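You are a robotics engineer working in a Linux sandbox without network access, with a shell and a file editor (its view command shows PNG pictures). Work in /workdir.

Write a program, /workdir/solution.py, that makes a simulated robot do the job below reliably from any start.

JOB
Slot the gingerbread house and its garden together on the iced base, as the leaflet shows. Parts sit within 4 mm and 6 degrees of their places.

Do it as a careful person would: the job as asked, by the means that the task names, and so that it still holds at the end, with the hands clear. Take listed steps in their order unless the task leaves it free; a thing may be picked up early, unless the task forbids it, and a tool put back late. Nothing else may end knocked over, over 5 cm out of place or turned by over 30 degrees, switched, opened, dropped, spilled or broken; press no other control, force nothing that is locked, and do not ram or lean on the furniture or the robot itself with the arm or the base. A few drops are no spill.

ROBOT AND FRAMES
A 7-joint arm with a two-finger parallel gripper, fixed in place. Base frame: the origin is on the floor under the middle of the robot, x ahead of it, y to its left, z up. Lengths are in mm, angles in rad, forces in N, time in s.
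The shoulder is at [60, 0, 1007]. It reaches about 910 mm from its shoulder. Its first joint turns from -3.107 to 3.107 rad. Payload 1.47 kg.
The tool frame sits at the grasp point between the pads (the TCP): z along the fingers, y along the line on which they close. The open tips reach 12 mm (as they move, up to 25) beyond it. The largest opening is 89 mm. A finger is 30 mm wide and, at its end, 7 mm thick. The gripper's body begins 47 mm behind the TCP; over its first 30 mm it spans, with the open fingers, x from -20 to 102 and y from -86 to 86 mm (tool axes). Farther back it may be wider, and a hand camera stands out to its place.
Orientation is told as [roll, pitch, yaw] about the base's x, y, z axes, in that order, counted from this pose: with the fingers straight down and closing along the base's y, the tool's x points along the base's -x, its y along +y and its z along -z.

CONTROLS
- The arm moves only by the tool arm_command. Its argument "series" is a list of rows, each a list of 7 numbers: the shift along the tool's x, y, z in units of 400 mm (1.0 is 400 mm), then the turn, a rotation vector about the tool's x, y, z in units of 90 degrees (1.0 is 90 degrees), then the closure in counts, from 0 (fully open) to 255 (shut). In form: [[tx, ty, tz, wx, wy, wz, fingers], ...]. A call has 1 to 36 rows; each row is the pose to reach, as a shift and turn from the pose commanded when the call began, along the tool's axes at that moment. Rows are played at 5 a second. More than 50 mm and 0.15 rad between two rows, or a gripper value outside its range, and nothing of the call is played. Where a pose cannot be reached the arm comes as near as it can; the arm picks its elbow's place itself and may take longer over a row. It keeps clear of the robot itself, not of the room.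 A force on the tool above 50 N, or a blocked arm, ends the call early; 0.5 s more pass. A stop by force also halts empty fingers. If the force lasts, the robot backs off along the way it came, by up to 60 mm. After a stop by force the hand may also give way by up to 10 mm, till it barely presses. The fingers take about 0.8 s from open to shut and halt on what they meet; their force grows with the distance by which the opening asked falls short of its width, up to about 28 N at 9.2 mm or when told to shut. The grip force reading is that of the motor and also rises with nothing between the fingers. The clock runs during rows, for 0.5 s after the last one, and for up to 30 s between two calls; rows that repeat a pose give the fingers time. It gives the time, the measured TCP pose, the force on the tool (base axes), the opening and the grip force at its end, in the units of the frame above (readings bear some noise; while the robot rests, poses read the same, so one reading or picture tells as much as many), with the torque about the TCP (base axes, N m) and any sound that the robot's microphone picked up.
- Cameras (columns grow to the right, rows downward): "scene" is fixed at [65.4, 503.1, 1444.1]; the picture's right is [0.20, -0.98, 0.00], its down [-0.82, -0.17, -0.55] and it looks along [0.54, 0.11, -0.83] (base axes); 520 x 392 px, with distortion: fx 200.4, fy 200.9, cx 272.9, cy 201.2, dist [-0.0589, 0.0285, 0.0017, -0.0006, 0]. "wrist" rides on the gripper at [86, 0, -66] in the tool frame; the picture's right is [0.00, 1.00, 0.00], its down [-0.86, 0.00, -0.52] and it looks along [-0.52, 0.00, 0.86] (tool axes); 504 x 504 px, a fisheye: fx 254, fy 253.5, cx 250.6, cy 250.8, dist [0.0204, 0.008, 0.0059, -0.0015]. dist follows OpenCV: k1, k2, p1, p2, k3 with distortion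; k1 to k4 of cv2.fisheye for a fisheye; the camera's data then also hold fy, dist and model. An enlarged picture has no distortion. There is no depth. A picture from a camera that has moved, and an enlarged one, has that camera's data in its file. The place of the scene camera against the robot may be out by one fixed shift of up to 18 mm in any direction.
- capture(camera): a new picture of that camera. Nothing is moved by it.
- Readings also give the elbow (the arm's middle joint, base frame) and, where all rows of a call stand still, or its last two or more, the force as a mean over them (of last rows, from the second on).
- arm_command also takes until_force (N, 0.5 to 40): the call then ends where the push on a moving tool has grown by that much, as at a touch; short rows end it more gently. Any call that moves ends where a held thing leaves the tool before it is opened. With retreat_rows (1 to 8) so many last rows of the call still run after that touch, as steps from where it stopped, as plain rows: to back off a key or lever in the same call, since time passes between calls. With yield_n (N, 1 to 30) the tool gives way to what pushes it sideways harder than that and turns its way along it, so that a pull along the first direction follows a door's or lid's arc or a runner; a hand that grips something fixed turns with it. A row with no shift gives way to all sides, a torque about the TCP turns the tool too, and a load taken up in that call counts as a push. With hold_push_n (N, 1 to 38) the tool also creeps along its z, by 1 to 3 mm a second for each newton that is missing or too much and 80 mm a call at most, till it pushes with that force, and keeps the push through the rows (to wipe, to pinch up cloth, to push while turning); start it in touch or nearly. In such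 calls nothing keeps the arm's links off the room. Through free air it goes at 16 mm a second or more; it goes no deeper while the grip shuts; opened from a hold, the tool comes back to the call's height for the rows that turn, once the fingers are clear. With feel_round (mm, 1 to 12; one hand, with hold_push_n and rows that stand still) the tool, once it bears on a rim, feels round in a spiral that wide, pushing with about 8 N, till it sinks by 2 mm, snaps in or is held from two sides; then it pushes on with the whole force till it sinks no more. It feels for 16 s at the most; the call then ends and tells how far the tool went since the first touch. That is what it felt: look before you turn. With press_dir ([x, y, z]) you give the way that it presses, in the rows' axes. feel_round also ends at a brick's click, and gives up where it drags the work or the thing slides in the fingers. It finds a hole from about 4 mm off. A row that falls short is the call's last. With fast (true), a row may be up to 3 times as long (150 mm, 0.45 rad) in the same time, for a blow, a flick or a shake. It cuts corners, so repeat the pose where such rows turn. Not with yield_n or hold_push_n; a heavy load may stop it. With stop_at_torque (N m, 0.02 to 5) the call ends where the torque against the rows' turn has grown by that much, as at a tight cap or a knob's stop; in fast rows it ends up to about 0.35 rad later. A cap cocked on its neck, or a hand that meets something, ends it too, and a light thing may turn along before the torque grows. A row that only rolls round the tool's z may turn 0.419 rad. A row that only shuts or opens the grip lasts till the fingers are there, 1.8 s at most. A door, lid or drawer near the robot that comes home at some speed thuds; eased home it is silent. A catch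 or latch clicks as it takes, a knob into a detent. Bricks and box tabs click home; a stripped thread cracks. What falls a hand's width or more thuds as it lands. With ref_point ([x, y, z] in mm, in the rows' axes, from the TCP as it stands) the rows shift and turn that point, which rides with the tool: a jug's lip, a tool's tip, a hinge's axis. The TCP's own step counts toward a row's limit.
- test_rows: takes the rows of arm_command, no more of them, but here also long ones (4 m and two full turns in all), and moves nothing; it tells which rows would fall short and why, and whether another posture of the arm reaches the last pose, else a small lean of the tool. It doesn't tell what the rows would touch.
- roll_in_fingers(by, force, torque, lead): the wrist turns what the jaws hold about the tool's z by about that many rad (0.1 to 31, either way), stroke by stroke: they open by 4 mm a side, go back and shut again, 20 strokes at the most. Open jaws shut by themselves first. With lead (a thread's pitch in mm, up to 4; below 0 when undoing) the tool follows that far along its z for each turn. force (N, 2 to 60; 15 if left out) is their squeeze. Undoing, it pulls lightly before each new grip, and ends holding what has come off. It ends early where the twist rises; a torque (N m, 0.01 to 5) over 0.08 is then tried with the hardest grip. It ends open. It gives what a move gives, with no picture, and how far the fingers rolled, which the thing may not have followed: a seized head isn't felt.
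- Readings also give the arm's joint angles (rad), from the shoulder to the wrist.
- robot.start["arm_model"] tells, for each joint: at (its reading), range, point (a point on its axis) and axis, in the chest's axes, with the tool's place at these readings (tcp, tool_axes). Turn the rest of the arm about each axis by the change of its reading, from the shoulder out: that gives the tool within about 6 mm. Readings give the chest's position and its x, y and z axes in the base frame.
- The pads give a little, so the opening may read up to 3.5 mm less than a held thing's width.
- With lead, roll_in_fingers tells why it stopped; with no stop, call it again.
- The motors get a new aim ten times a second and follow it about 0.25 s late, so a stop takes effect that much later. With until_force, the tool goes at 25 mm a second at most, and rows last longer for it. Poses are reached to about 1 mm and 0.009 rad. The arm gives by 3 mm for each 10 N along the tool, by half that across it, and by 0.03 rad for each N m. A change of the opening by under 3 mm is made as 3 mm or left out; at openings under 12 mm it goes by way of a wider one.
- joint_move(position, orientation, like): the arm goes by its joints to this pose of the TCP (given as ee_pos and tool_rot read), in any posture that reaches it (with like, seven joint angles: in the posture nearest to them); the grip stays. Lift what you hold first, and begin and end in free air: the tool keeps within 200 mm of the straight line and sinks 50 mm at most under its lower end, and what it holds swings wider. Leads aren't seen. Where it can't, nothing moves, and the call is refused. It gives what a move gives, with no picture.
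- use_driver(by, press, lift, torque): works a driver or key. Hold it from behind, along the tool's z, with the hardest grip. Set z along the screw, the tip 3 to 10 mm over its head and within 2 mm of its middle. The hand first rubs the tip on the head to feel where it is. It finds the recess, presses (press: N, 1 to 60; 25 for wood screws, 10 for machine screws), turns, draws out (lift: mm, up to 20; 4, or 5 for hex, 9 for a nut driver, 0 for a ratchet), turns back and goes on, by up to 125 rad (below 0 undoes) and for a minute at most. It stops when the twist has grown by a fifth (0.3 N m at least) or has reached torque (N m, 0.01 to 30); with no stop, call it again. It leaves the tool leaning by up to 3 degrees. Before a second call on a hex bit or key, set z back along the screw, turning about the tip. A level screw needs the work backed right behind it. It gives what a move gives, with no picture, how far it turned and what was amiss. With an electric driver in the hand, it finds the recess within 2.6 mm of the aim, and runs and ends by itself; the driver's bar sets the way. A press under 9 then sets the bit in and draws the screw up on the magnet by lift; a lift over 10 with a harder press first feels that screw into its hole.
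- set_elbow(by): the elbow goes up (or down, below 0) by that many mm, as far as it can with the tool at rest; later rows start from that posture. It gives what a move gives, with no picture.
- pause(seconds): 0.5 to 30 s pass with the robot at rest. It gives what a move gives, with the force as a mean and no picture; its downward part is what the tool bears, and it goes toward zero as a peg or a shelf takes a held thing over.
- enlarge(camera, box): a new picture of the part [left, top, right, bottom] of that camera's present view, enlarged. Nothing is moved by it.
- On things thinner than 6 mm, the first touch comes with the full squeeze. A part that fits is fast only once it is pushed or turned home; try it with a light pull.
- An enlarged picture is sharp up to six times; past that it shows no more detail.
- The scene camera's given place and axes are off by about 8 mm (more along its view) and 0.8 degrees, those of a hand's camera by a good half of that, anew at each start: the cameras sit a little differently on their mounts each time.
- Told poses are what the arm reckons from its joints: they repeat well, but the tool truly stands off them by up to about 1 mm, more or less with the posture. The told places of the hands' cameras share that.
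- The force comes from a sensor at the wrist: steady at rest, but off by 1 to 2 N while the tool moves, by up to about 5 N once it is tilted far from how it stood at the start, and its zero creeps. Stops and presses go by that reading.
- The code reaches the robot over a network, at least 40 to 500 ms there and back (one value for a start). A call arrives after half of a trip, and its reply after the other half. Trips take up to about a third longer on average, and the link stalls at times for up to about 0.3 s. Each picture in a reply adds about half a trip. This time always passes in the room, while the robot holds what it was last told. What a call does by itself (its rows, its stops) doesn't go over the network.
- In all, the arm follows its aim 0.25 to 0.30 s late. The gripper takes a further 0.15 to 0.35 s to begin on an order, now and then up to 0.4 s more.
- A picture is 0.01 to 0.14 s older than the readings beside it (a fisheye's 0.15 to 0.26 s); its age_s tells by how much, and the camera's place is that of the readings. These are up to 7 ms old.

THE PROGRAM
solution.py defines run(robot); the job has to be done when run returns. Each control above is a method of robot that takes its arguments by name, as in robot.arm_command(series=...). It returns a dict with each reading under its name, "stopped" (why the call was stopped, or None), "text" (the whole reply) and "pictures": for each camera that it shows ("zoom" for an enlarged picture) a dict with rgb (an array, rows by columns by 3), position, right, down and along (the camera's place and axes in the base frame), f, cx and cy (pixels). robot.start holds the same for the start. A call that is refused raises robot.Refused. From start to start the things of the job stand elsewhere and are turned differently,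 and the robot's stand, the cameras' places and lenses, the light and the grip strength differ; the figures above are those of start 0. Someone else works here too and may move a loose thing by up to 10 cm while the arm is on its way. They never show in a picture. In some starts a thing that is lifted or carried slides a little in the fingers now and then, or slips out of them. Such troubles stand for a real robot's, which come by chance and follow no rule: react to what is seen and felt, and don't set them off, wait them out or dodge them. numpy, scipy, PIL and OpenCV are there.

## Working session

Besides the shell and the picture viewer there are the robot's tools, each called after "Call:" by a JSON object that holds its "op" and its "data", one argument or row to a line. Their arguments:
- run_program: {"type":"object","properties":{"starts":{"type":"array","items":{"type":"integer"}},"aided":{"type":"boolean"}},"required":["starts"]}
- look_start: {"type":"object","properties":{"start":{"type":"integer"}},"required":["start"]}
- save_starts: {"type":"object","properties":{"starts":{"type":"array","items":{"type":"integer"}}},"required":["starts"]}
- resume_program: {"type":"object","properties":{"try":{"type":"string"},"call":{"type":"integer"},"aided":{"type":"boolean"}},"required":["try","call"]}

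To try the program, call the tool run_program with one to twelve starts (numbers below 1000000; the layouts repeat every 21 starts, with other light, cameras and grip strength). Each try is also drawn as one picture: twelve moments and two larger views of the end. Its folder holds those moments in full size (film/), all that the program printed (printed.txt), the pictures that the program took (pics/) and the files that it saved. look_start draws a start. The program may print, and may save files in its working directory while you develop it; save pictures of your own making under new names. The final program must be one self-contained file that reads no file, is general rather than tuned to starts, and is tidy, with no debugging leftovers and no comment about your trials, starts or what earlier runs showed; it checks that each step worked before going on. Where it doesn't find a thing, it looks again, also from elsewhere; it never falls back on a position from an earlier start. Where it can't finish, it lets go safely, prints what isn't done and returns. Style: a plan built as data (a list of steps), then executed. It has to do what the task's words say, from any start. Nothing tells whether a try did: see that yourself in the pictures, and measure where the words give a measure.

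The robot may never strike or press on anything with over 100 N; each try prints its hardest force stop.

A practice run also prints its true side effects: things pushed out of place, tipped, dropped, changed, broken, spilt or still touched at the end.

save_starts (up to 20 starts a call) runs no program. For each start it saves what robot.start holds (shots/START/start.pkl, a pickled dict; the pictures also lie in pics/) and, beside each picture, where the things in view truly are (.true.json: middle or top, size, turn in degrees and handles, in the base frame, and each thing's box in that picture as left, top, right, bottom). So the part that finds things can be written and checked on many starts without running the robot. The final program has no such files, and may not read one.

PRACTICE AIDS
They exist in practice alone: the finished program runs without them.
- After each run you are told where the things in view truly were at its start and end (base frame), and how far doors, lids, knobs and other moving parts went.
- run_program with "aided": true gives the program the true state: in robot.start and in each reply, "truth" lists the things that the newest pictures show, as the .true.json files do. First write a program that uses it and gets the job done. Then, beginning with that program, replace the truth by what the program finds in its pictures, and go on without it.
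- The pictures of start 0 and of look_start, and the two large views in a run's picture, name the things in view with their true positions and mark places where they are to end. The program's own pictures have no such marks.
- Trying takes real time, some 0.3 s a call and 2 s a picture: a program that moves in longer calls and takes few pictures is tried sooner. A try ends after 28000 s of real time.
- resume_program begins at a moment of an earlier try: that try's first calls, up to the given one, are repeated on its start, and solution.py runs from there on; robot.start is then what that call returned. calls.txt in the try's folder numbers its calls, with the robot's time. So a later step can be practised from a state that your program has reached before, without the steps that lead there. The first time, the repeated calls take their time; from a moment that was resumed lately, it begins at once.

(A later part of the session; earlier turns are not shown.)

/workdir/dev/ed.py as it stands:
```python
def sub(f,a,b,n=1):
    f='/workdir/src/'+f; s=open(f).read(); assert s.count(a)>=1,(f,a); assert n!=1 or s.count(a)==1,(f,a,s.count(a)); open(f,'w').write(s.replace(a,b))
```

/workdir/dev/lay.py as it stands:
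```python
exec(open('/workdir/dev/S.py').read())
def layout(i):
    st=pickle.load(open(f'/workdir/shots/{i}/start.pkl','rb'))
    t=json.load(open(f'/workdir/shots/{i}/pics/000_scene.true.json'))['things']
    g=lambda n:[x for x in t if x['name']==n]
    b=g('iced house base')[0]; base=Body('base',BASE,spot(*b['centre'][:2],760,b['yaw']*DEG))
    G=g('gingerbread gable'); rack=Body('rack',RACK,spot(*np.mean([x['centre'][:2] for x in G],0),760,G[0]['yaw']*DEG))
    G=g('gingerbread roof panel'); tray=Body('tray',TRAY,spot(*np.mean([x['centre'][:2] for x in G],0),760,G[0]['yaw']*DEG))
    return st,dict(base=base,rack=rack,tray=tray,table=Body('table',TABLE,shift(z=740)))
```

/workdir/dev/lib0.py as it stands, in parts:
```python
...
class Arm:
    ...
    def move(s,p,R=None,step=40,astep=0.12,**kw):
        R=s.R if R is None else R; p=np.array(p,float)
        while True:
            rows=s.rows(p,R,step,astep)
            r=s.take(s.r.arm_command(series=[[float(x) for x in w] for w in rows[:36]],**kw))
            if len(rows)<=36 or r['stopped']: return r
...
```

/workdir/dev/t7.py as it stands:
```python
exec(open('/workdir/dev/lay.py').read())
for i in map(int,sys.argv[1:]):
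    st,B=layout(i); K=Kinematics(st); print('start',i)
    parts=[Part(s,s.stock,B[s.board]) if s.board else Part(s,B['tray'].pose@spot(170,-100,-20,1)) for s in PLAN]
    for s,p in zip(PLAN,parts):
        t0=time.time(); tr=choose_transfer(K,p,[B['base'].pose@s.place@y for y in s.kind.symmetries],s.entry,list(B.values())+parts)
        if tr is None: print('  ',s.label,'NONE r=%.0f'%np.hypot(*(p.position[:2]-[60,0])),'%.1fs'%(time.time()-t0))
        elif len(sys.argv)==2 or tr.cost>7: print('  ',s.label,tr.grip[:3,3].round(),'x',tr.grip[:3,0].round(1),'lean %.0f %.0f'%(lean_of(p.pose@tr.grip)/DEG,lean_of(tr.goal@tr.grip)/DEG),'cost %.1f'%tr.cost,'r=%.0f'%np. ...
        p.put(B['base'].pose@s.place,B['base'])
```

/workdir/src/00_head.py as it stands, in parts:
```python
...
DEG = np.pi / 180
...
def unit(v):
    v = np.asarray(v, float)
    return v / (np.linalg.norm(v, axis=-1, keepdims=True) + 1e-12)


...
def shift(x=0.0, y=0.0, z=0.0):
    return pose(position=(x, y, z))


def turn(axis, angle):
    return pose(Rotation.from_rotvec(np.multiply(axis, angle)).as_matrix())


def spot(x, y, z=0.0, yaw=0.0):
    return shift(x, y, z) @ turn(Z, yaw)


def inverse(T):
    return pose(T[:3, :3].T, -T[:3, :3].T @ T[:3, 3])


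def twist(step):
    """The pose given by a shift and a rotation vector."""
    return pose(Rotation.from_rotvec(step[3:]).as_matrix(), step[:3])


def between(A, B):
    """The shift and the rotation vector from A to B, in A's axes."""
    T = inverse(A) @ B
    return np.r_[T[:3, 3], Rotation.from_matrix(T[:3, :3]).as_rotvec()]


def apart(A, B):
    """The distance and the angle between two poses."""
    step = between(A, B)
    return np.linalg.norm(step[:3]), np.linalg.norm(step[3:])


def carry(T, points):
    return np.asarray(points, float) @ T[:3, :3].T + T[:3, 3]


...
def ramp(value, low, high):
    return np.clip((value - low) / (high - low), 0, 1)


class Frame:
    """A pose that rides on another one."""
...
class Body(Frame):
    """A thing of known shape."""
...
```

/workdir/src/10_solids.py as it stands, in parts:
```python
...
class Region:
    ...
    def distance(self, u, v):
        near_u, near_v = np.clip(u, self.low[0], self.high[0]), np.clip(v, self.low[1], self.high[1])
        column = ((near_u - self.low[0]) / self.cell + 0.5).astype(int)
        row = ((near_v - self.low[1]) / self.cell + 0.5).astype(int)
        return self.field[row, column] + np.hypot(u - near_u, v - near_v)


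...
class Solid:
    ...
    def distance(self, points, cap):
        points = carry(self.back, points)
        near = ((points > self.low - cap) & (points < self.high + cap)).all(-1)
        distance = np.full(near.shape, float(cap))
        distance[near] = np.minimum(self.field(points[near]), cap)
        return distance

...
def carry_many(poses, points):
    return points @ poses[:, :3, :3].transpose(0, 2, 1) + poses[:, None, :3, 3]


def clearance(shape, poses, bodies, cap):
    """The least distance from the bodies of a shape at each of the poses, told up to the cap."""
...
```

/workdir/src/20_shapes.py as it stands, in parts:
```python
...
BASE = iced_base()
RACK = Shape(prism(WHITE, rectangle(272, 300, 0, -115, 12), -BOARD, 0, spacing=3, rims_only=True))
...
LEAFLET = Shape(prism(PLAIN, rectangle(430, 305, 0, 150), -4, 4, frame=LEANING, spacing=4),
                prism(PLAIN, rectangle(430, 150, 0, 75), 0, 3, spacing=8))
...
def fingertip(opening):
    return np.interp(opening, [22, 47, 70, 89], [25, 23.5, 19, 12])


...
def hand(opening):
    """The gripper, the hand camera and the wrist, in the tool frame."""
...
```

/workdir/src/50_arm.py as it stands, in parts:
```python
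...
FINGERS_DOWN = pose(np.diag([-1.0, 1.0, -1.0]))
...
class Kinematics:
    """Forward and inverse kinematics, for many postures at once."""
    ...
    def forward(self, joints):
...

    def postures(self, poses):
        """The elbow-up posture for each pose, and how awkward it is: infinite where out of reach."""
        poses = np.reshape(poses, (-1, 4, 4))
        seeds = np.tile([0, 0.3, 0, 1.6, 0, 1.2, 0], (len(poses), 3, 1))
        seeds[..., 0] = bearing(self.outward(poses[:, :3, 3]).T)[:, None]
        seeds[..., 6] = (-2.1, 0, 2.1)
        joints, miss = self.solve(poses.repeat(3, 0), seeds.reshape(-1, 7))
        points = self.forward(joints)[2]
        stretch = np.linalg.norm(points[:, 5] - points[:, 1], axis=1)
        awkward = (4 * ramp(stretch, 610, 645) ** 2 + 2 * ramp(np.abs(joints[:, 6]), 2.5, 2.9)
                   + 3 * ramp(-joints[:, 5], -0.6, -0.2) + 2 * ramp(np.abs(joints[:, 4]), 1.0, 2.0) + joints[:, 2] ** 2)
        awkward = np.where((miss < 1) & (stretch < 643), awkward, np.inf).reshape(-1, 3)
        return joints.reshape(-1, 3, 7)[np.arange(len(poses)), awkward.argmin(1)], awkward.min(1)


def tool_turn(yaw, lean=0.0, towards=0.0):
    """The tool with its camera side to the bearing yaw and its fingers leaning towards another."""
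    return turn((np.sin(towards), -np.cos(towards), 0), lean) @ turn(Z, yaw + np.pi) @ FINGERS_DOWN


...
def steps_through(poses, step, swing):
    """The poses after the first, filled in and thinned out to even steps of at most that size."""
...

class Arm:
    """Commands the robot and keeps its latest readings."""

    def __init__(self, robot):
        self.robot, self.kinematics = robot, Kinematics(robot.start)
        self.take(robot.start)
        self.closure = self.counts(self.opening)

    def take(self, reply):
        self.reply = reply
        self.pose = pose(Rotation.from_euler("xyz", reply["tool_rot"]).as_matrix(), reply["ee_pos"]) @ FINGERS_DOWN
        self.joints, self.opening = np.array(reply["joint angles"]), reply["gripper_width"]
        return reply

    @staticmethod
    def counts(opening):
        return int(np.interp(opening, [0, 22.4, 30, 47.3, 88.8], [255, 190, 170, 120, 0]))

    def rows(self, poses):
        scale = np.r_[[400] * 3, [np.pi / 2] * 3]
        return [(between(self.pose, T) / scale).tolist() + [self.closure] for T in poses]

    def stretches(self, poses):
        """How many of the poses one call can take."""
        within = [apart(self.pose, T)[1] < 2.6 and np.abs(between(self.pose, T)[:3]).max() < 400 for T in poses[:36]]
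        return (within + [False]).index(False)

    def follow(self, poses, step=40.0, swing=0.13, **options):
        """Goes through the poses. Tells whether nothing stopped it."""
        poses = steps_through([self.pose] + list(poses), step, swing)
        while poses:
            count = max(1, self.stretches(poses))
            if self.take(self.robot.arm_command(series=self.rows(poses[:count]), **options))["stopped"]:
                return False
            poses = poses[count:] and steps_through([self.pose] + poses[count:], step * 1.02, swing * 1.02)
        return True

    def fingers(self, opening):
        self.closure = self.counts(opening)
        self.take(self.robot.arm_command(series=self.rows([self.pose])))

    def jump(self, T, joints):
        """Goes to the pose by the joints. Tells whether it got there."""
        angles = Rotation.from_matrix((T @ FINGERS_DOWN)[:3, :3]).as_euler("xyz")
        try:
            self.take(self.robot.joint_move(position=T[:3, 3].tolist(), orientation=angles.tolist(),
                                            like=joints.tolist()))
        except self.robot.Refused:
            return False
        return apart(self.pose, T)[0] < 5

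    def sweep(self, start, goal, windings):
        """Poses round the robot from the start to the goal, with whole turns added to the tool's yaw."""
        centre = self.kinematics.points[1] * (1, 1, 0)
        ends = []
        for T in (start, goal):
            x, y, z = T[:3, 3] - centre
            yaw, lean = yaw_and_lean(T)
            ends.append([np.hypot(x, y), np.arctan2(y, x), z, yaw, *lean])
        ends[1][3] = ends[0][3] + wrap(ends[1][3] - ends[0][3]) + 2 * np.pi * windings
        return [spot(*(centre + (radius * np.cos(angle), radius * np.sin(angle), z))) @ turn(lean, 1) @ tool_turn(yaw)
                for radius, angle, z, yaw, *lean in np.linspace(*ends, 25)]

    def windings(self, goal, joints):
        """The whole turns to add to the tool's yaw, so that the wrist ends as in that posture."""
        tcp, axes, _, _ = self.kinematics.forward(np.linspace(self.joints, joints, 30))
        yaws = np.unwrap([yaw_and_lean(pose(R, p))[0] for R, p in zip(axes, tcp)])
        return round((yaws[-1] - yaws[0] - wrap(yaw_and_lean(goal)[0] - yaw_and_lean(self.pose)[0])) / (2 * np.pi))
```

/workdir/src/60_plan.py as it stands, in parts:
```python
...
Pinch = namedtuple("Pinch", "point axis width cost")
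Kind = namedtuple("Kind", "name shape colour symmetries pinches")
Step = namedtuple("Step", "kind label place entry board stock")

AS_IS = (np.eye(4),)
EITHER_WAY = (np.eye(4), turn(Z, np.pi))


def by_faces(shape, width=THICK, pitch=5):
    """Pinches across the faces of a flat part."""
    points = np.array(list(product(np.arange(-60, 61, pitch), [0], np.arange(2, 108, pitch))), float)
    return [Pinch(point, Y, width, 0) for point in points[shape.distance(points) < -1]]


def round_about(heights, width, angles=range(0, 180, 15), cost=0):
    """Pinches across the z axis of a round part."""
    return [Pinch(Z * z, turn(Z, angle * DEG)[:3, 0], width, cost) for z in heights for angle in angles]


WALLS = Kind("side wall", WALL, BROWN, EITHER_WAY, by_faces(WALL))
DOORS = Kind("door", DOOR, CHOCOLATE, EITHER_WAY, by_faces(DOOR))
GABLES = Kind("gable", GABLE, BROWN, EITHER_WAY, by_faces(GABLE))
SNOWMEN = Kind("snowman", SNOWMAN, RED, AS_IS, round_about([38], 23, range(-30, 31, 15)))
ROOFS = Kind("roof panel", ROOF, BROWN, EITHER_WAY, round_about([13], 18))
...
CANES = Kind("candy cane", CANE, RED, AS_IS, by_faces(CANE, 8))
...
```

Call:
{"op": "run_program", "data": {
  "starts": [0,1]
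}}

```text
start 0: the program ran to its end; ended at 153 s after 109 calls; force stops 0; side effects: none; picture: runs/011_start0/film.png
truly, at the start (base frame, mm): iced house base middle [436.0, 403.0, 750.0], turned -50.0 degrees; gingerbread side wall middle [181.0, 676.0, 780.0], turned -47.0 degrees; gingerbread gable middle [225.0, 717.0, 803.0], turned -47.0 degrees; dark tree half middle [114.0, 660.0, 782.0], turned -47.0 degrees; light tree half middle [205.0, 562.0, 787.0], turned -47.0 degrees; gingerbread fence middle [93.0, 595.0, 767.0], turned -47.0 degrees; gingerbread roof panel middle [646.0, 259.0, 772.0], turned -46.0 degrees; candy cane middle [550.0, 196.0, 782.0], turned -46.0 degrees; gingerbread side wall middle [271.0, 580.0, 780.0], turned -47.0 degrees; gingerbread gable middle [314.0, 621.0, 803.0], turned -47.0 degrees; dark tree half middle [159.0, 612.0, 782.0], turned -47.0 degrees; light tree half middle [250.0, 514.0, 787.0], turned -47.0 degrees; gingerbread fence middle [183.0, 498.0, 767.0], turned -47.0 degrees; gingerbread roof panel middle [736.0, 167.0, 772.0], turned -46.0 degrees; candy cane middle [592.0, 153.0, 782.0], turned -46.0 degrees; chocolate door middle [97.0, 509.0, 773.0], turned -47.0 degrees
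truly, at the end (base frame, mm): iced house base middle [436.0, 403.0, 750.0], turned -50.0 degrees; gingerbread side wall middle [181.0, 676.0, 780.0], turned -47.0 degrees; gingerbread gable middle [225.0, 717.0, 803.0], turned -47.0 degrees; dark tree half middle [114.0, 660.0, 782.0], turned -47.0 degrees; light tree half middle [205.0, 562.0, 787.0], turned -47.0 degrees; gingerbread fence middle [93.0, 595.0, 767.0], turned -47.0 degrees; gingerbread roof panel middle [646.0, 259.0, 772.0], turned -46.0 degrees; candy cane middle [550.0, 196.0, 782.0], turned -46.0 degrees; gingerbread side wall middle [271.0, 580.0, 780.0], turned -47.0 degrees; gingerbread gable middle [314.0, 621.0, 803.0], turned -47.0 degrees; dark tree half middle [159.0, 612.0, 782.0], turned -47.0 degrees; light tree half middle [250.0, 514.0, 787.0], turned -47.0 degrees; gingerbread fence middle [183.0, 498.0, 767.0], turned -47.0 degrees; gingerbread roof panel middle [736.0, 167.0, 772.0], turned -46.0 degrees; candy cane middle [592.0, 153.0, 782.0], turned -46.0 degrees; chocolate door middle [97.0, 509.0, 773.0], turned -47.0 degrees
small 1 [-0.28 -0.28 -0.28  0.78  0.57  0.57  0.57  1.2   1.2   1.2   0.57  0.49  0.49 -0.42 -0.42 -0.42 -0.42 -0.42]
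small 0 [ 0.    0.    0.57  0.57  0.57  0.57  1.49  1.49  1.41  1.49  1.49  0.5   0.57  0.57  0.57 -0.14 -0.14 -0.85]
small 5 [-0.    0.52  0.52  0.52  0.52  0.52  0.97  0.97  0.97  0.97  0.52  0.51  0.51  0.52  0.51 -0.   -0.   -0.  ]
1mm 1 [1.34 1.7  2.48 2.48 0.99 0.57 0.99 0.28 1.06 0.28]
1mm 0 [-0.07  1.27  2.76  1.34  0.71 -1.2   0.43 -1.13  0.43 -1.34]
1mm 5 [0.52 0.97 1.49 0.97 0.52 0.   0.52 0.   0.52 0.  ]
z 4 0 [ 0.15  0.12  3.7  -0.    0.11  0.  ]
z 4 0.3 [-0.05  0.03  8.2   0.    0.    0.  ]
z 4 0.3 [ 0.02  0.37 11.5   0.    0.    0.  ]
z 4 -0.3 [ 0.03  0.2  16.    0.    0.    0.  ]
z -4 0 [ 0.02  0.51 11.2   0.    0.    0.  ]
z -4 0 [0.37 0.46 8.   0.   0.   0.  ]
z 4 0 [ 0.09  0.44 11.6   0.    0.    0.  ]
exc 0 [ 0.21  0.07 -0.2   0.    0.    0.  ]
exc 0.2 [ 0.64  0.07  0.1   0.   -0.12  0.11]
exc 0.2 [ 1.06  0.35  0.7   0.06 -0.12  0.11]
exc 0.2 [ 0.99  0.57 -0.1   0.   -0.    0.29]
exc -0.2 [ 0.64  0.21 -0.    0.   -0.    0.29]
exc -0.2 [ 0.78 -0.21  0.3   0.06 -0.   -0.  ]
exc -0.2 [ 0.57 -0.14  0.3   0.06 -0.   -0.  ]
dither 0 [-0.57  0.28 -0.3   0.11 -0.11 -0.  ]
dither 0.2 [-0.07  0.35  0.    0.06 -0.    0.17]
dither 0.2 [-0.42  0.28  0.    0.06 -0.    0.17]
dither 0.2 [ 0.14  0.56  0.5   0.06 -0.    0.4 ]
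dither -0.2 [-0.14  0.14 -0.6  -0.    0.11  0.  ]
dither -0.2 [-0.5   0.07 -0.4   0.   -0.    0.17]
dither -0.2 [-0.07 -0.21 -0.2  -0.    0.   -0.11]
pause [0. 0. 0. 0. 0. 0.]

start 1: the program ran to its end; ended at 140 s after 109 calls; force stops 0; side effects: none; picture: runs/011_start1/film.png
truly, at the start (base frame, mm): iced house base middle [456.0, 467.0, 750.0], turned -39.0 degrees; gingerbread side wall middle [180.0, 752.0, 780.0], turned -38.0 degrees; gingerbread gable middle [216.0, 800.0, 803.0], turned -38.0 degrees; dark tree half middle [116.0, 725.0, 782.0], turned -38.0 degrees; light tree half middle [222.0, 644.0, 787.0], turned -38.0 degrees; gingerbread fence middle [106.0, 657.0, 767.0], turned -38.0 degrees; gingerbread roof panel middle [639.0, 290.0, 772.0], turned -43.0 degrees; candy cane middle [546.0, 221.0, 782.0], turned -43.0 degrees; gingerbread side wall middle [284.0, 672.0, 780.0], turned -38.0 degrees; gingerbread gable middle [321.0, 719.0, 803.0], turned -38.0 degrees; dark tree half middle [168.0, 685.0, 782.0], turned -38.0 degrees; light tree half middle [274.0, 603.0, 787.0], turned -38.0 degrees; gingerbread fence middle [211.0, 577.0, 767.0], turned -38.0 degrees; gingerbread roof panel middle [733.0, 203.0, 772.0], turned -43.0 degrees; candy cane middle [590.0, 181.0, 782.0], turned -43.0 degrees; chocolate door middle [125.0, 573.0, 773.0], turned -38.0 degrees
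truly, at the end (base frame, mm): iced house base middle [456.0, 467.0, 750.0], turned -39.0 degrees; gingerbread side wall middle [180.0, 752.0, 780.0], turned -38.0 degrees; gingerbread gable middle [216.0, 800.0, 803.0], turned -38.0 degrees; dark tree half middle [116.0, 725.0, 782.0], turned -38.0 degrees; light tree half middle [222.0, 644.0, 787.0], turned -38.0 degrees; gingerbread fence middle [106.0, 657.0, 767.0], turned -38.0 degrees; gingerbread roof panel middle [639.0, 290.0, 772.0], turned -43.0 degrees; candy cane middle [546.0, 221.0, 782.0], turned -43.0 degrees; gingerbread side wall middle [284.0, 672.0, 780.0], turned -38.0 degrees; gingerbread gable middle [321.0, 719.0, 803.0], turned -38.0 degrees; dark tree half middle [168.0, 685.0, 782.0], turned -38.0 degrees; light tree half middle [274.0, 603.0, 787.0], turned -38.0 degrees; gingerbread fence middle [211.0, 577.0, 767.0], turned -38.0 degrees; gingerbread roof panel middle [733.0, 203.0, 772.0], turned -43.0 degrees; candy cane middle [590.0, 181.0, 782.0], turned -43.0 degrees; chocolate door middle [125.0, 573.0, 773.0], turned -38.0 degrees
small 1 [-0.28 -0.28 -0.28 -0.28  0.86  0.86  0.86  0.79  0.79  0.79  0.86  0.79 -0.42 -0.42 -0.42 -0.42 -0.42 -1.55]
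small 0 [0.07 0.07 1.56 1.49 1.49 1.49 1.49 1.49 1.49 1.49 1.49 1.49 1.49 0.43 0.5  0.5  0.28 0.21]
small 5 [ 0.    0.    0.    0.    0.    0.46  0.46  0.46  0.46  0.46  0.46  0.46 -0.06 -0.06 -0.06 -0.06 -0.06 -0.52]
1mm 1 [1.2  2.19 3.46 2.12 1.06 1.13 1.13 1.2  1.13 1.13]
1mm 0 [ 0.99  2.19  3.39  2.12  0.92  0.07  1.2   0.14  0.99 -0.07]
1mm 5 [0.52 0.97 1.49 0.97 0.52 0.   0.46 0.   0.52 0.  ]
z 4 0 [-0.12  0.13  3.4  -0.06 -0.    0.  ]
z 4 0.3 [ 0.18 -0.02  7.8  -0.06 -0.    0.  ]
z 4 0.3 [ 0.2  -0.02 11.9  -0.06 -0.    0.  ]
z 4 -0.3 [ 0.29 -0.24 15.8  -0.06 -0.    0.  ]
z -4 0 [ 0.06 -0.02 11.4   0.    0.    0.  ]
z -4 0 [0.25 0.06 7.4  0.   0.   0.  ]
z 4 0 [ 0.2   0.26 12.   -0.06 -0.    0.  ]
exc 0 [-0.   -0.14 -0.2   0.11 -0.11 -0.  ]
exc 0.2 [-0.    0.14 -0.4   0.17  0.06  0.4 ]
exc 0.2 [-0.14  0.14  0.5   0.17 -0.    0.4 ]
exc 0.2 [ 0.42  0.99 -0.1   0.29 -0.11  0.57]
exc -0.2 [ 0.57  0.    0.3   0.29 -0.11  0.4 ]
exc -0.2 [ 0.78 -0.07  0.3   0.29 -0.11  0.29]
exc -0.2 [ 0.21 -0.07 -0.4   0.17 -0.12  0.29]
dither 0 [-0.14  0.    0.1  -0.    0.   -0.29]
dither 0.2 [-0.07 -0.07  0.2   0.    0.    0.  ]
dither 0.2 [ 0.57  0.14  0.5  -0.12  0.11 -0.11]
dither 0.2 [ 0.29  0.42  0.4  -0.06  0.11  0.06]
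dither -0.2 [ 0.71  0.28  0.6  -0.06  0.11  0.06]
dither -0.2 [-0.21 -0.35  0.4  -0.06  0.11  0.  ]
dither -0.2 [ 0.14 -0.28  0.6  -0.    0.   -0.11]
pause [0. 0. 0. 0. 0. 0.]
```

```bash
cd /workdir; ls -la --time-style=full-iso runs/01[12]*/; tail -n2 runs/01[12]*/calls.txt
```

```text
runs/011_start0/:
total 1096
drwxr-xr-x  4 agent agent    4096 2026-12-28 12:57:25.565555425 +0000 .
drwxr-xr-x 13 agent agent    4096 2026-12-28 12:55:35.037550763 +0000 ..
-rw-r--r--  1 agent agent    2411 1970-01-01 00:00:00.000000000 +0000 calls.txt
drwxr-xr-x  2 agent agent    4096 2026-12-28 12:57:25.445555420 +0000 film
-rw-r--r--  1 agent agent 1039577 1970-01-01 00:00:00.000000000 +0000 film.png
drwxr-xr-x  2 agent agent    4096 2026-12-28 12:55:35.327139314 +0000 pics
-rw-r--r--  1 agent agent    1542 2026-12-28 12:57:18.570896599 +0000 printed.txt
-rw-r--r--  1 agent agent   53315 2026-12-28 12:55:35.026300738 +0000 solution.py

runs/011_start1/:
total 1456
drwxr-xr-x  4 agent agent    4096 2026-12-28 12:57:18.717555136 +0000 .
drwxr-xr-x 13 agent agent    4096 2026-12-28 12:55:35.037550763 +0000 ..
-rw-r--r--  1 agent agent    2401 1970-01-01 00:00:00.000000000 +0000 calls.txt
drwxr-xr-x  2 agent agent    4096 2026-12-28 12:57:18.681555135 +0000 film
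-rw-r--r--  1 agent agent 1404980 1970-01-01 00:00:00.000000000 +0000 film.png
drwxr-xr-x  2 agent agent    4096 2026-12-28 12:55:35.349917310 +0000 pics
-rw-r--r--  1 agent agent    1524 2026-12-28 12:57:12.021837995 +0000 printed.txt
-rw-r--r--  1 agent agent   53315 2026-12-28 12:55:35.044955422 +0000 solution.py
==> runs/011_start0/calls.txt <==
108 150.0 s arm_command
109 152.8 s pause

==> runs/011_start1/calls.txt <==
108 137.2 s arm_command
109 139.8 s pause
```

```bash
cd /workdir && cat > /tmp/e.py <<'E'
exec(open('/workdir/dev/ed.py').read())
s=open('/workdir/src/50_arm.py').read()
a=s.index('class Arm:'); b=s.index('    def sweep(')
s=s[:a]+'''class Arm:
    """Commands the robot and keeps its latest readings.

    Rows count from the pose last commanded, about which the readings scatter. That pose, the aim,
    is reckoned from the rows sent and from the mean of the readings since the last long move.
    """

    def __init__(self, robot):
        self.robot, self.kinematics, self.tool = robot, Kinematics(robot.start), Frame(np.eye(4))
        self.take(robot.start)
        self.closure = self.counts(self.opening)

    @property
    def pose(self):
        return self.tool.local

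    def take(self, reply, aim=None):
        angles, position = reply["tool_rot"], reply["ee_pos"]
        self.tool.local = pose(Rotation.from_euler("xyz", angles).as_matrix(), position) @ FINGERS_DOWN
        self.joints, self.opening = np.array(reply["joint angles"]), reply["gripper_width"]
        self.stopped = reply.get("stopped")
        if aim is None or self.stopped or apart(aim, self.aim)[0] > 20 or apart(aim, self.pose)[0] > 2:
            self.aim, self.readings = self.pose, 1
        else:
            self.readings = min(self.readings + 1, 4)
            self.aim = aim @ twist(between(aim, self.pose) / self.readings)

    @staticmethod
    def counts(opening):
        return int(np.interp(opening, [0, 22.4, 30, 47.3, 88.8], [255, 190, 170, 120, 0]))

    def send(self, poses, **options):
        """One call with a row for each pose. Tells whether nothing stopped it."""
        scale = np.r_[[400] * 3, [np.pi / 2] * 3]
        rows = [(between(self.aim, T) / scale).tolist() + [self.closure] for T in poses]
        self.take(self.robot.arm_command(series=rows, **options), poses[-1])
        return not self.stopped

    def follow(self, poses, step=36.0, swing=0.12, **options):
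        """Goes through the poses and comes to rest. Tells whether it got to the last one."""
        poses = list(poses)
        while poses:
            poses = steps_through([self.aim] + poses, step, swing)
            far = [apart(self.aim, T)[1] > 2.6 or apart(self.aim, T)[0] > 395 for T in poses[:34]] + [True]
            rows, poses = poses[:far.index(True)], poses[far.index(True):]
            if not self.send(rows + rows[-1:] * (0 if poses else 2), **options):
                return False
            if apart(self.pose, rows[-1])[0] > 8:
                return False
        return True

    def settle(self, T, away):
        """Goes to a pose close by. The arm ignores tiny steps, so it comes to it from a little way off."""
        aside = shift(*(2.5 * away)) @ T @ turn(T[:3, :3].T @ away, 1.25 * DEG)
        return self.send(steps_through([self.aim, aside], 8, 0.05) + [aside, T, T, T])

    def fingers(self, opening):
        self.closure = self.counts(opening)
        aim, readings = self.aim, self.readings
        if self.send([aim]):
            self.aim, self.readings = aim, readings

    def jump(self, T, joints):
        """Goes to the pose by the joints. Tells whether it got there."""
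        angles = Rotation.from_matrix((T @ FINGERS_DOWN)[:3, :3]).as_euler("xyz")
        try:
            self.take(self.robot.joint_move(position=T[:3, 3].tolist(), orientation=angles.tolist(),
                                            like=joints.tolist()))
        except self.robot.Refused:
            return False
        return apart(self.pose, T)[0] < 5

'''+s[b:]
open('/workdir/src/50_arm.py','w').write(s)
sub('50_arm.py','''    def postures(self, poses):''','''    def stretch(self, poses):
        """How far the wrist has to be from the shoulder, at least, for each pose."""
        wrist = carry(inverse(self.tool), self.points[5])
        shoulder = ((self.points[1] - poses[..., :3, 3])[..., None, :] @ poses[..., :3, :3])[..., 0, :]
        return np.hypot(np.linalg.norm(shoulder[..., :2], axis=-1) - np.hypot(*wrist[:2]), shoulder[..., 2] - wrist[2])

    def strain(self, poses):
        """What it costs to reach that far: infinite where out of reach."""
        stretch = self.stretch(poses)
        return np.where(stretch < 642, 4 * ramp(stretch, 610, 645) ** 2, np.inf)

    def postures(self, poses):''')
sub('50_arm.py','''        points = self.forward(joints)[2]
        stretch = np.linalg.norm(points[:, 5] - points[:, 1], axis=1)
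        awkward = (4 * ramp(stretch, 610, 645) ** 2 + 2 * ramp(np.abs(joints[:, 6]), 2.5, 2.9)
                   + 3 * ramp(-joints[:, 5], -0.6, -0.2) + 2 * ramp(np.abs(joints[:, 4]), 1.0, 2.0) + joints[:, 2] ** 2)
        awkward = np.where((miss < 1) & (stretch < 643), awkward, np.inf).reshape(-1, 3)
''','''        awkward = (2 * ramp(np.abs(joints[:, 6]), 2.5, 2.9) + 3 * ramp(-joints[:, 5], -0.6, -0.2)
                   + 2 * ramp(np.abs(joints[:, 4]), 1.0, 2.0) + joints[:, 2] ** 2)
        awkward = np.where(miss < 2, awkward, np.inf).reshape(-1, 3) + self.strain(poses)[:, None]
''')
E
python3 /tmp/e.py
cat > /tmp/t.py <<'E'
exec(open('/workdir/dev/lay.py').read())
st,B=layout(0); K=Kinematics(st); print(carry(inverse(K.tool),K.points[5]),K.points[1],K.low,K.high)
P=np.array([spot(r*.7+60,r*.7,810)@tool_turn(y*DEG,l*DEG,t*DEG) for r,y,l,t in [(500,45,0,0),(700,135,0,0),(720,225,0,0),(820,45,20,45),(820,45,35,45),(600,45,40,135),(600,45,50,90),(600,225,50,-20),(400,225,50,45),(400,45,40,225)]])
q,a=K.postures(P); p=K.forward(q)[2]; print(np.c_[q,a,K.stretch(P),np.linalg.norm(p[:,5]-p[:,1],axis=1)])
print(len(hand(16)[1].points),[ (k.name,len(k.shape.points),len(k.shape.edges.points)) for k in (WALLS,GABLES,ROOFS,CANES,SNOWMEN)],len(BASE.points),len(RACK.points),len(LEAFLET.points))
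E
python3 /tmp/t.py
```

```text
[  61.64  -44.42 -246.83] [  59.8     0.02 1006.9 ] [-2.9  -1.87 -2.9   0.1  -2.9  -1.51 -2.9 ] [2.9  1.91 2.9  3.01 2.9  2.96 2.9 ]
[[  0.78   0.31  -0.     2.13   0.     0.7   -0.     0.   422.09 422.1 ]
 [  0.79   0.98  -0.01   1.01   0.01   1.15  -1.57   0.27 619.13 619.13]
 [  1.07   1.26  -0.86   0.71   0.83   1.4    2.9    5.47 638.87 641.24]
 [  0.79   1.41  -0.06   0.34   0.06   1.03  -0.01    inf 656.13 648.52]
 [  0.86   1.08  -0.12   1.1    0.21   0.36  -0.12   1.81 609.28 609.76]
 [  0.57   0.73  -0.02   1.54   0.76   1.19  -0.64   0.   540.09 547.83]
 [  0.56   0.5    0.08   2.03   1.54   0.64  -1.49   1.08 413.22 447.6 ]
 [  1.05   0.6   -0.02   1.84  -1.18   0.93  -2.03   0.36 468.09 488.04]
 [  0.27   0.42   0.54   2.98   0.14  -1.1    2.9    5.29 185.27 186.45]
 [  0.78   0.54  -0.     1.8   -0.     1.5   -0.     0.   498.25 498.26]]
1903 [('side wall', 340, 704), ('gable', 425, 880), ('roof panel', 509, 1236), ('candy cane', 250, 2688), ('snowman', 604, 1783)] 1365 376 936
```

```bash
cd /workdir && cat > src/65_grips.py <<'E'
# ---------------------------------------------------------------------------------------------
# Choosing a grip
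# ---------------------------------------------------------------------------------------------

# A transfer: the tool's pose on the part, the part's width there, and where the part is to go.
Transfer = namedtuple("Transfer", "grip width goal cost")

STANDOFF = 45.0


def gap_for(width):
    """The opening with which the fingers pass a part of that width."""
    return int(min(89, width + 10))


@lru_cache(maxsize=None)
def grips_of(kind):
    """Every way to hold a part: the tool's poses in the part's frame, the widths and the costs."""
    shape, poses, widths, costs = kind.shape, [], [], []
    rolls = np.array([turn(Y, angle * DEG) for angle in range(0, 360, 10)])
    for point, axis, width, cost in kind.pinches:
        bites = [(0, 12)] if width < 10 else product((-10, -5, 0, 5, 10), (2, 5, 8, 12, 16, 20))
        for side, (offset, bite) in product((1, -1), bites):
            across = unit(np.cross(side * axis, -Z if abs(axis[2]) < 0.9 else X))
            turned = pose(np.c_[across, side * axis, np.cross(across, side * axis)], point) @ rolls
            poses.append(turned @ shift(-offset, 0, bite - fingertip(width)))
            widths += [width] * len(rolls)
            costs += [cost] * len(rolls)
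    poses, widths, costs = np.concatenate(poses), np.array(widths, float), np.array(costs, float)
    pads = np.array(list(product(np.arange(-13.5, 14, 3), (-0.5, 0.5), np.arange(-38.5, 0, 3))))
    for width in np.unique(widths):
        same = widths == width
        points = pads * (1, width, 1) + Z * fingertip(width)
        touched = carry_many(poses[same], points)
        touch = shape.distance(touched) < 1.0
        area = 9 * np.minimum(touch[:, pads[:, 1] < 0].sum(1), touch[:, pads[:, 1] > 0].sum(1))
        share = touch / np.maximum(touch.sum(1, keepdims=True), 1)
        lever = np.abs((share * touched[..., 0]).sum(1) - shape.points[:, 0].mean())
        part = carry_many(np.linalg.inv(poses[same]), shape.points[::8])
        inside = hand(gap_for(width))[1].distance(part, 2).min(1) < 2
        costs[same] += (1.5 * np.log(700 / np.clip(area, 1, 700)) + lever / 20 + np.abs(share @ points[:, 0]) / 15
                        + 1.5 * ramp(-part[..., 0].mean(1), 0, 15) + np.where(inside | (area < 18), np.inf, 0))
    return poses[costs < np.inf], widths[costs < np.inf], costs[costs < np.inf]


def lean_of(poses):
    return np.arccos(np.clip(-poses[..., 2, 2], -1, 1))


def leaning(poses):
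    """What it costs to lean the hand so."""
    return np.where(lean_of(poses) < 66 * DEG, (lean_of(poses) / (32 * DEG)) ** 2, np.inf)


def crowding(room):
    """What it costs to pass things with so little room."""
    return np.where(room < 1.5, np.inf, 3 * ramp(-room, -6, -1.5) ** 2)


def stubbing(poses, opening, bodies):
    """Infinite where a fingertip would be in one of the bodies."""
    corners = np.array(list(product((-15, 0, 15), (-1, 1), (0, -10)))) * (1, opening / 2 + 4, 1)
    tips = carry_many(poses, corners + Z * fingertip(opening))
    middle, stubbed = tips.mean((0, 1)), np.zeros(len(poses), bool)
    for body in bodies:
        if body.shape.distance(carry(inverse(body.pose), [middle]), 200)[0] < 200:
            stubbed |= body.shape.distance(carry(inverse(body.pose), tips), 1.5).min(1) < 1.5
    return np.where(stubbed, np.inf, 0)


def choose_transfer(kinematics, part, goals, entry, scenery):
    """The best grip that takes the part from where it is to one of the goals, or None."""
    grips, widths, grip_costs = grips_of(part.kind)
    others, alone = [body for body in scenery if body is not part], [Body("", part.shape, np.eye(4))]
    best = Transfer(None, None, None, np.inf)
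    for goal, width in product(goals, np.unique(widths)):
        opening = gap_for(width)
        fingers = hand(opening)[1]
        ends = (part.pose, goal)
        raised = (shift(z=25) @ part.pose, goal @ shift(z=entry + 8))
        quick = [lambda g: sum(leaning(T @ g) for T in ends),
                 lambda g: sum(np.maximum(kinematics.strain(T @ g), kinematics.strain(U @ g))
                               for T, U in zip(ends, raised)),
                 lambda g: stubbing(ends[0] @ g, opening, others),
                 lambda g: stubbing(ends[1] @ g, opening, others)]
        thorough = [lambda g: crowding(2 * clearance(fingers, g, alone, 3))]
        thorough += [lambda g, T=T: crowding(clearance(fingers, T @ g, others, 6)) for T in ends]
        thorough += [lambda g, T=T: kinematics.postures(T @ g)[1] - kinematics.strain(T @ g) for T in ends]
        thorough += [lambda g, T=T, back=back: crowding(2 * clearance(fingers, T @ g @ shift(z=-back), others, 3))
                     for T in ends for back in (STANDOFF / 2, STANDOFF)]
        costs = grip_costs.copy()

        def sift(rest, checks):
            for check in checks:
                if len(rest):
                    costs[rest] += check(grips[rest])
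                    rest = rest[costs[rest] < best.cost]
            return rest[np.argsort(costs[rest])]

        hopeful = sift(np.flatnonzero(widths == width), quick)[:1500]
        for batch in np.array_split(hopeful, len(hopeful) // 25 + 1):
            for k in sift(batch[costs[batch] < best.cost], thorough)[:1]:
                best = Transfer(grips[k], width, goal, costs[k])
    return best if best.cost < np.inf else None


E
cat > /tmp/e.py <<'E'
exec(open('/workdir/dev/ed.py').read())
sub('60_plan.py','''Kind = namedtuple("Kind", "name shape colour symmetries pinches")
''','')
sub('60_plan.py','''EITHER_WAY = (np.eye(4), turn(Z, np.pi))
''','''EITHER_WAY = (np.eye(4), turn(Z, np.pi))


class Kind:
    """What is alike in the parts of one kind."""

    def __init__(self, shape, colour, symmetries, pinches):
        self.shape, self.colour, self.symmetries, self.pinches = shape, colour, symmetries, pinches


class Part(Body):
    """A part of the kit, with the step that puts it in its place."""

    def __init__(self, step, local, parent=None):
        super().__init__(step.label, step.kind.shape, local, parent)
        self.kind, self.step = step.kind, step
''')
import re
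s=open('/workdir/src/60_plan.py').read(); s=re.sub(r'Kind\("[a-z ]+", ','Kind(',s); open('/workdir/src/60_plan.py','w').write(s)
sub('60_plan.py','shape.distance(points) < -1]','shape.distance(points, 9) < 8]')
E
python3 /tmp/e.py; time python3 dev/t7.py 0
```

```text
start 0
   left side wall [ 0.  0. 75.] x [-1.  0.  0.] lean 0 0 cost 1.0 r=617 4.1s
   right side wall [ 0.  0. 75.] x [-1.  0.  0.] lean 0 0 cost 1.2 r=687 0.4s
   door [ 0.  0. 45.] x [-1.  0.  0.] lean 0 0 cost 0.0 r=510 0.7s
   back gable [  0.   0. 100.] x [-1.  0.  0.] lean 0 0 cost 0.0 r=671 4.2s
   front gable [ 4.  0. 84.] x [ 0.9  0.  -0.3] lean 20 20 cost 1.2 r=736 0.1s
   snowman [ 0.  0. 43.] x [0.3 1.  0. ] lean 0 0 cost 2.4 r=677 3.3s
   left roof panel [ 1. -0. 37.] x [-1.   0.  -0.2] lean 10 29 cost 5.1 r=641 3.5s
   right roof panel [ 1. -0. 37.] x [-1.   0.  -0.2] lean 10 29 cost 5.1 r=696 0.3s
   chimney [ 0.  0. 38.] x [0. 1. 0.] lean 0 0 cost 0.0 r=512 0.7s
   left dark tree half [ 0.  0. 55.] x [-1.  0.  0.] lean 0 0 cost 0.0 r=620 1.3s
   right dark tree half [ 0.  0. 55.] x [-1.  0.  0.] lean 0 0 cost 0.0 r=662 0.2s
   left light tree half [-25.   0.  45.] x [1. 0. 0.] lean 0 0 cost 3.2 r=581 2.5s
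   right light tree half [-25.   0.  45.] x [1. 0. 0.] lean 0 0 cost 3.2 r=548 1.8s
   left candy cane [12.  0. 75.] x [-1.   0.   0.2] lean 10 10 cost 2.7 r=524 3.9s
   right candy cane [12.  0. 75.] x [-1.   0.   0.2] lean 10 10 cost 2.7 r=549 0.6s
   left fence [ 0.  0. 45.] x [1. 0. 0.] lean 0 0 cost 0.9 r=513 1.9s
   right fence [ 0.  0. 45.] x [1. 0. 0.] lean 0 0 cost 0.9 r=595 0.2s
real	0m30.893s
user	0m26.402s
sys	0m3.503s
```

```bash
cd /workdir && cat > /tmp/e.py <<'E'
exec(open('/workdir/dev/ed.py').read())
sub('65_grips.py','''        touch = shape.distance(touched) < 1.0
        area = 9 * np.minimum(touch[:, pads[:, 1] < 0].sum(1), touch[:, pads[:, 1] > 0].sum(1))
        share = touch / np.maximum(touch.sum(1, keepdims=True), 1)
''','''        gaps = shape.distance(touched)
        touch = (gaps < 1.0) * ramp(-pads[:, 2], -1, 12)
        area = 9 * np.minimum(touch[:, pads[:, 1] < 0].sum(1), touch[:, pads[:, 1] > 0].sum(1))
        share = touch / (touch.sum(1, keepdims=True) + 1e-9)
''')
sub('65_grips.py','''        inside = hand(gap_for(width))[1].distance(part, 2).min(1) < 2
        costs[same] += (1.5 * np.log(700 / np.clip(area, 1, 700)) + lever / 20 + np.abs(share @ points[:, 0]) / 15
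                        + 1.5 * ramp(-part[..., 0].mean(1), 0, 15) + np.where(inside | (area < 18), np.inf, 0))
''','''        unfit = (hand(gap_for(width))[1].distance(part).min(1) < 1) | (gaps.min(1) < -0.8) | (area < 12)
        costs[same] += (2 * np.log(900 / np.clip(area, 1, 900)) + lever / 20 + np.abs(share @ points[:, 0]) / 15
                        + 1.5 * ramp(-part[..., 0].mean(1), 0, 15) + np.where(unfit, np.inf, 0))
''')
sub('65_grips.py','crowding(2 * clearance(fingers, g, alone, 3))','crowding(3 * clearance(fingers, g, alone, 2))')
sub('65_grips.py','np.arange(-38.5, 0, 3)','np.arange(-37, 0, 3)')
sub('60_plan.py','np.arange(2, 108, pitch)','np.arange(2, 108, 3)')
E
python3 /tmp/e.py; sed -i 's/tr.cost>7/tr.cost>9/' dev/t7.py; time python3 dev/t7.py 0; time python3 dev/t7.py 1 2 3 4 5 6 7 8 9 10
```

```text
start 0
   left side wall [-22.   0.  66.] x [1.  0.  0.2] lean 10 10 cost 2.8 r=617 5.0s
   right side wall [22.  0. 66.] x [-1.   0.   0.2] lean 10 10 cost 3.0 r=687 1.4s
   door [ 0.  0. 42.] x [-1.  0.  0.] lean 0 0 cost 0.5 r=510 0.6s
   back gable [ 0.  0. 90.] x [-1.  0.  0.] lean 0 0 cost 0.0 r=671 5.0s
   front gable [ 4.  0. 83.] x [ 0.9  0.  -0.3] lean 20 20 cost 1.2 r=736 0.1s
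   snowman [ 0.  0. 51.] x [-0.3  1.   0. ] lean 0 0 cost 4.8 r=677 1.4s
   left roof panel [-1. -5. 33.] x [0.3 1.  0. ] lean 0 39 cost 7.7 r=641 2.1s
   right roof panel [ 6. -0. 34.] x [-1.   0.  -0.2] lean 10 29 cost 7.8 r=696 0.1s
   chimney [ 0.  0. 34.] x [0. 1. 0.] lean 0 0 cost 0.2 r=512 0.4s
   left dark tree half [ 0.  0. 42.] x [-1.  0.  0.] lean 0 0 cost 0.1 r=620 1.2s
   right dark tree half [ 0.  0. 42.] x [-1.  0.  0.] lean 0 0 cost 0.1 r=662 0.1s
   left light tree half [-25.   0.  42.] x [1. 0. 0.] lean 0 0 cost 4.4 r=581 2.6s
   right light tree half [-25.   0.  42.] x [1. 0. 0.] lean 0 0 cost 4.4 r=548 1.5s
   left candy cane [12.  0. 72.] x [-1.   0.   0.2] lean 10 10 cost 3.9 r=524 3.1s
   right candy cane [12.  0. 72.] x [-1.   0.   0.2] lean 10 10 cost 3.9 r=549 0.4s
   left fence [ 0.  0. 42.] x [1. 0. 0.] lean 0 0 cost 1.7 r=513 0.8s
   right fence [ 0.  0. 42.] x [1. 0. 0.] lean 0 0 cost 1.8 r=595 0.1s
start 1
   back gable NONE r=765 4.3s
   front gable NONE r=815 0.0s
start 2
   front gable [30.  0. 79.] x [ 0.6  0.  -0.8] lean 50 50 cost 9.6 r=826 0.1s
start 3
   front gable NONE r=800 0.0s
start 4
start 5
start 6
start 7
   back gable NONE r=773 0.0s
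   front gable NONE r=790 0.0s
start 8
start 9
start 10
   back gable NONE r=743 0.0s
   front gable NONE r=754 0.0s
real	0m26.685s
user	0m30.319s
sys	0m4.765s

real	1m40.530s
user	1m45.326s
sys	0m3.901s
```

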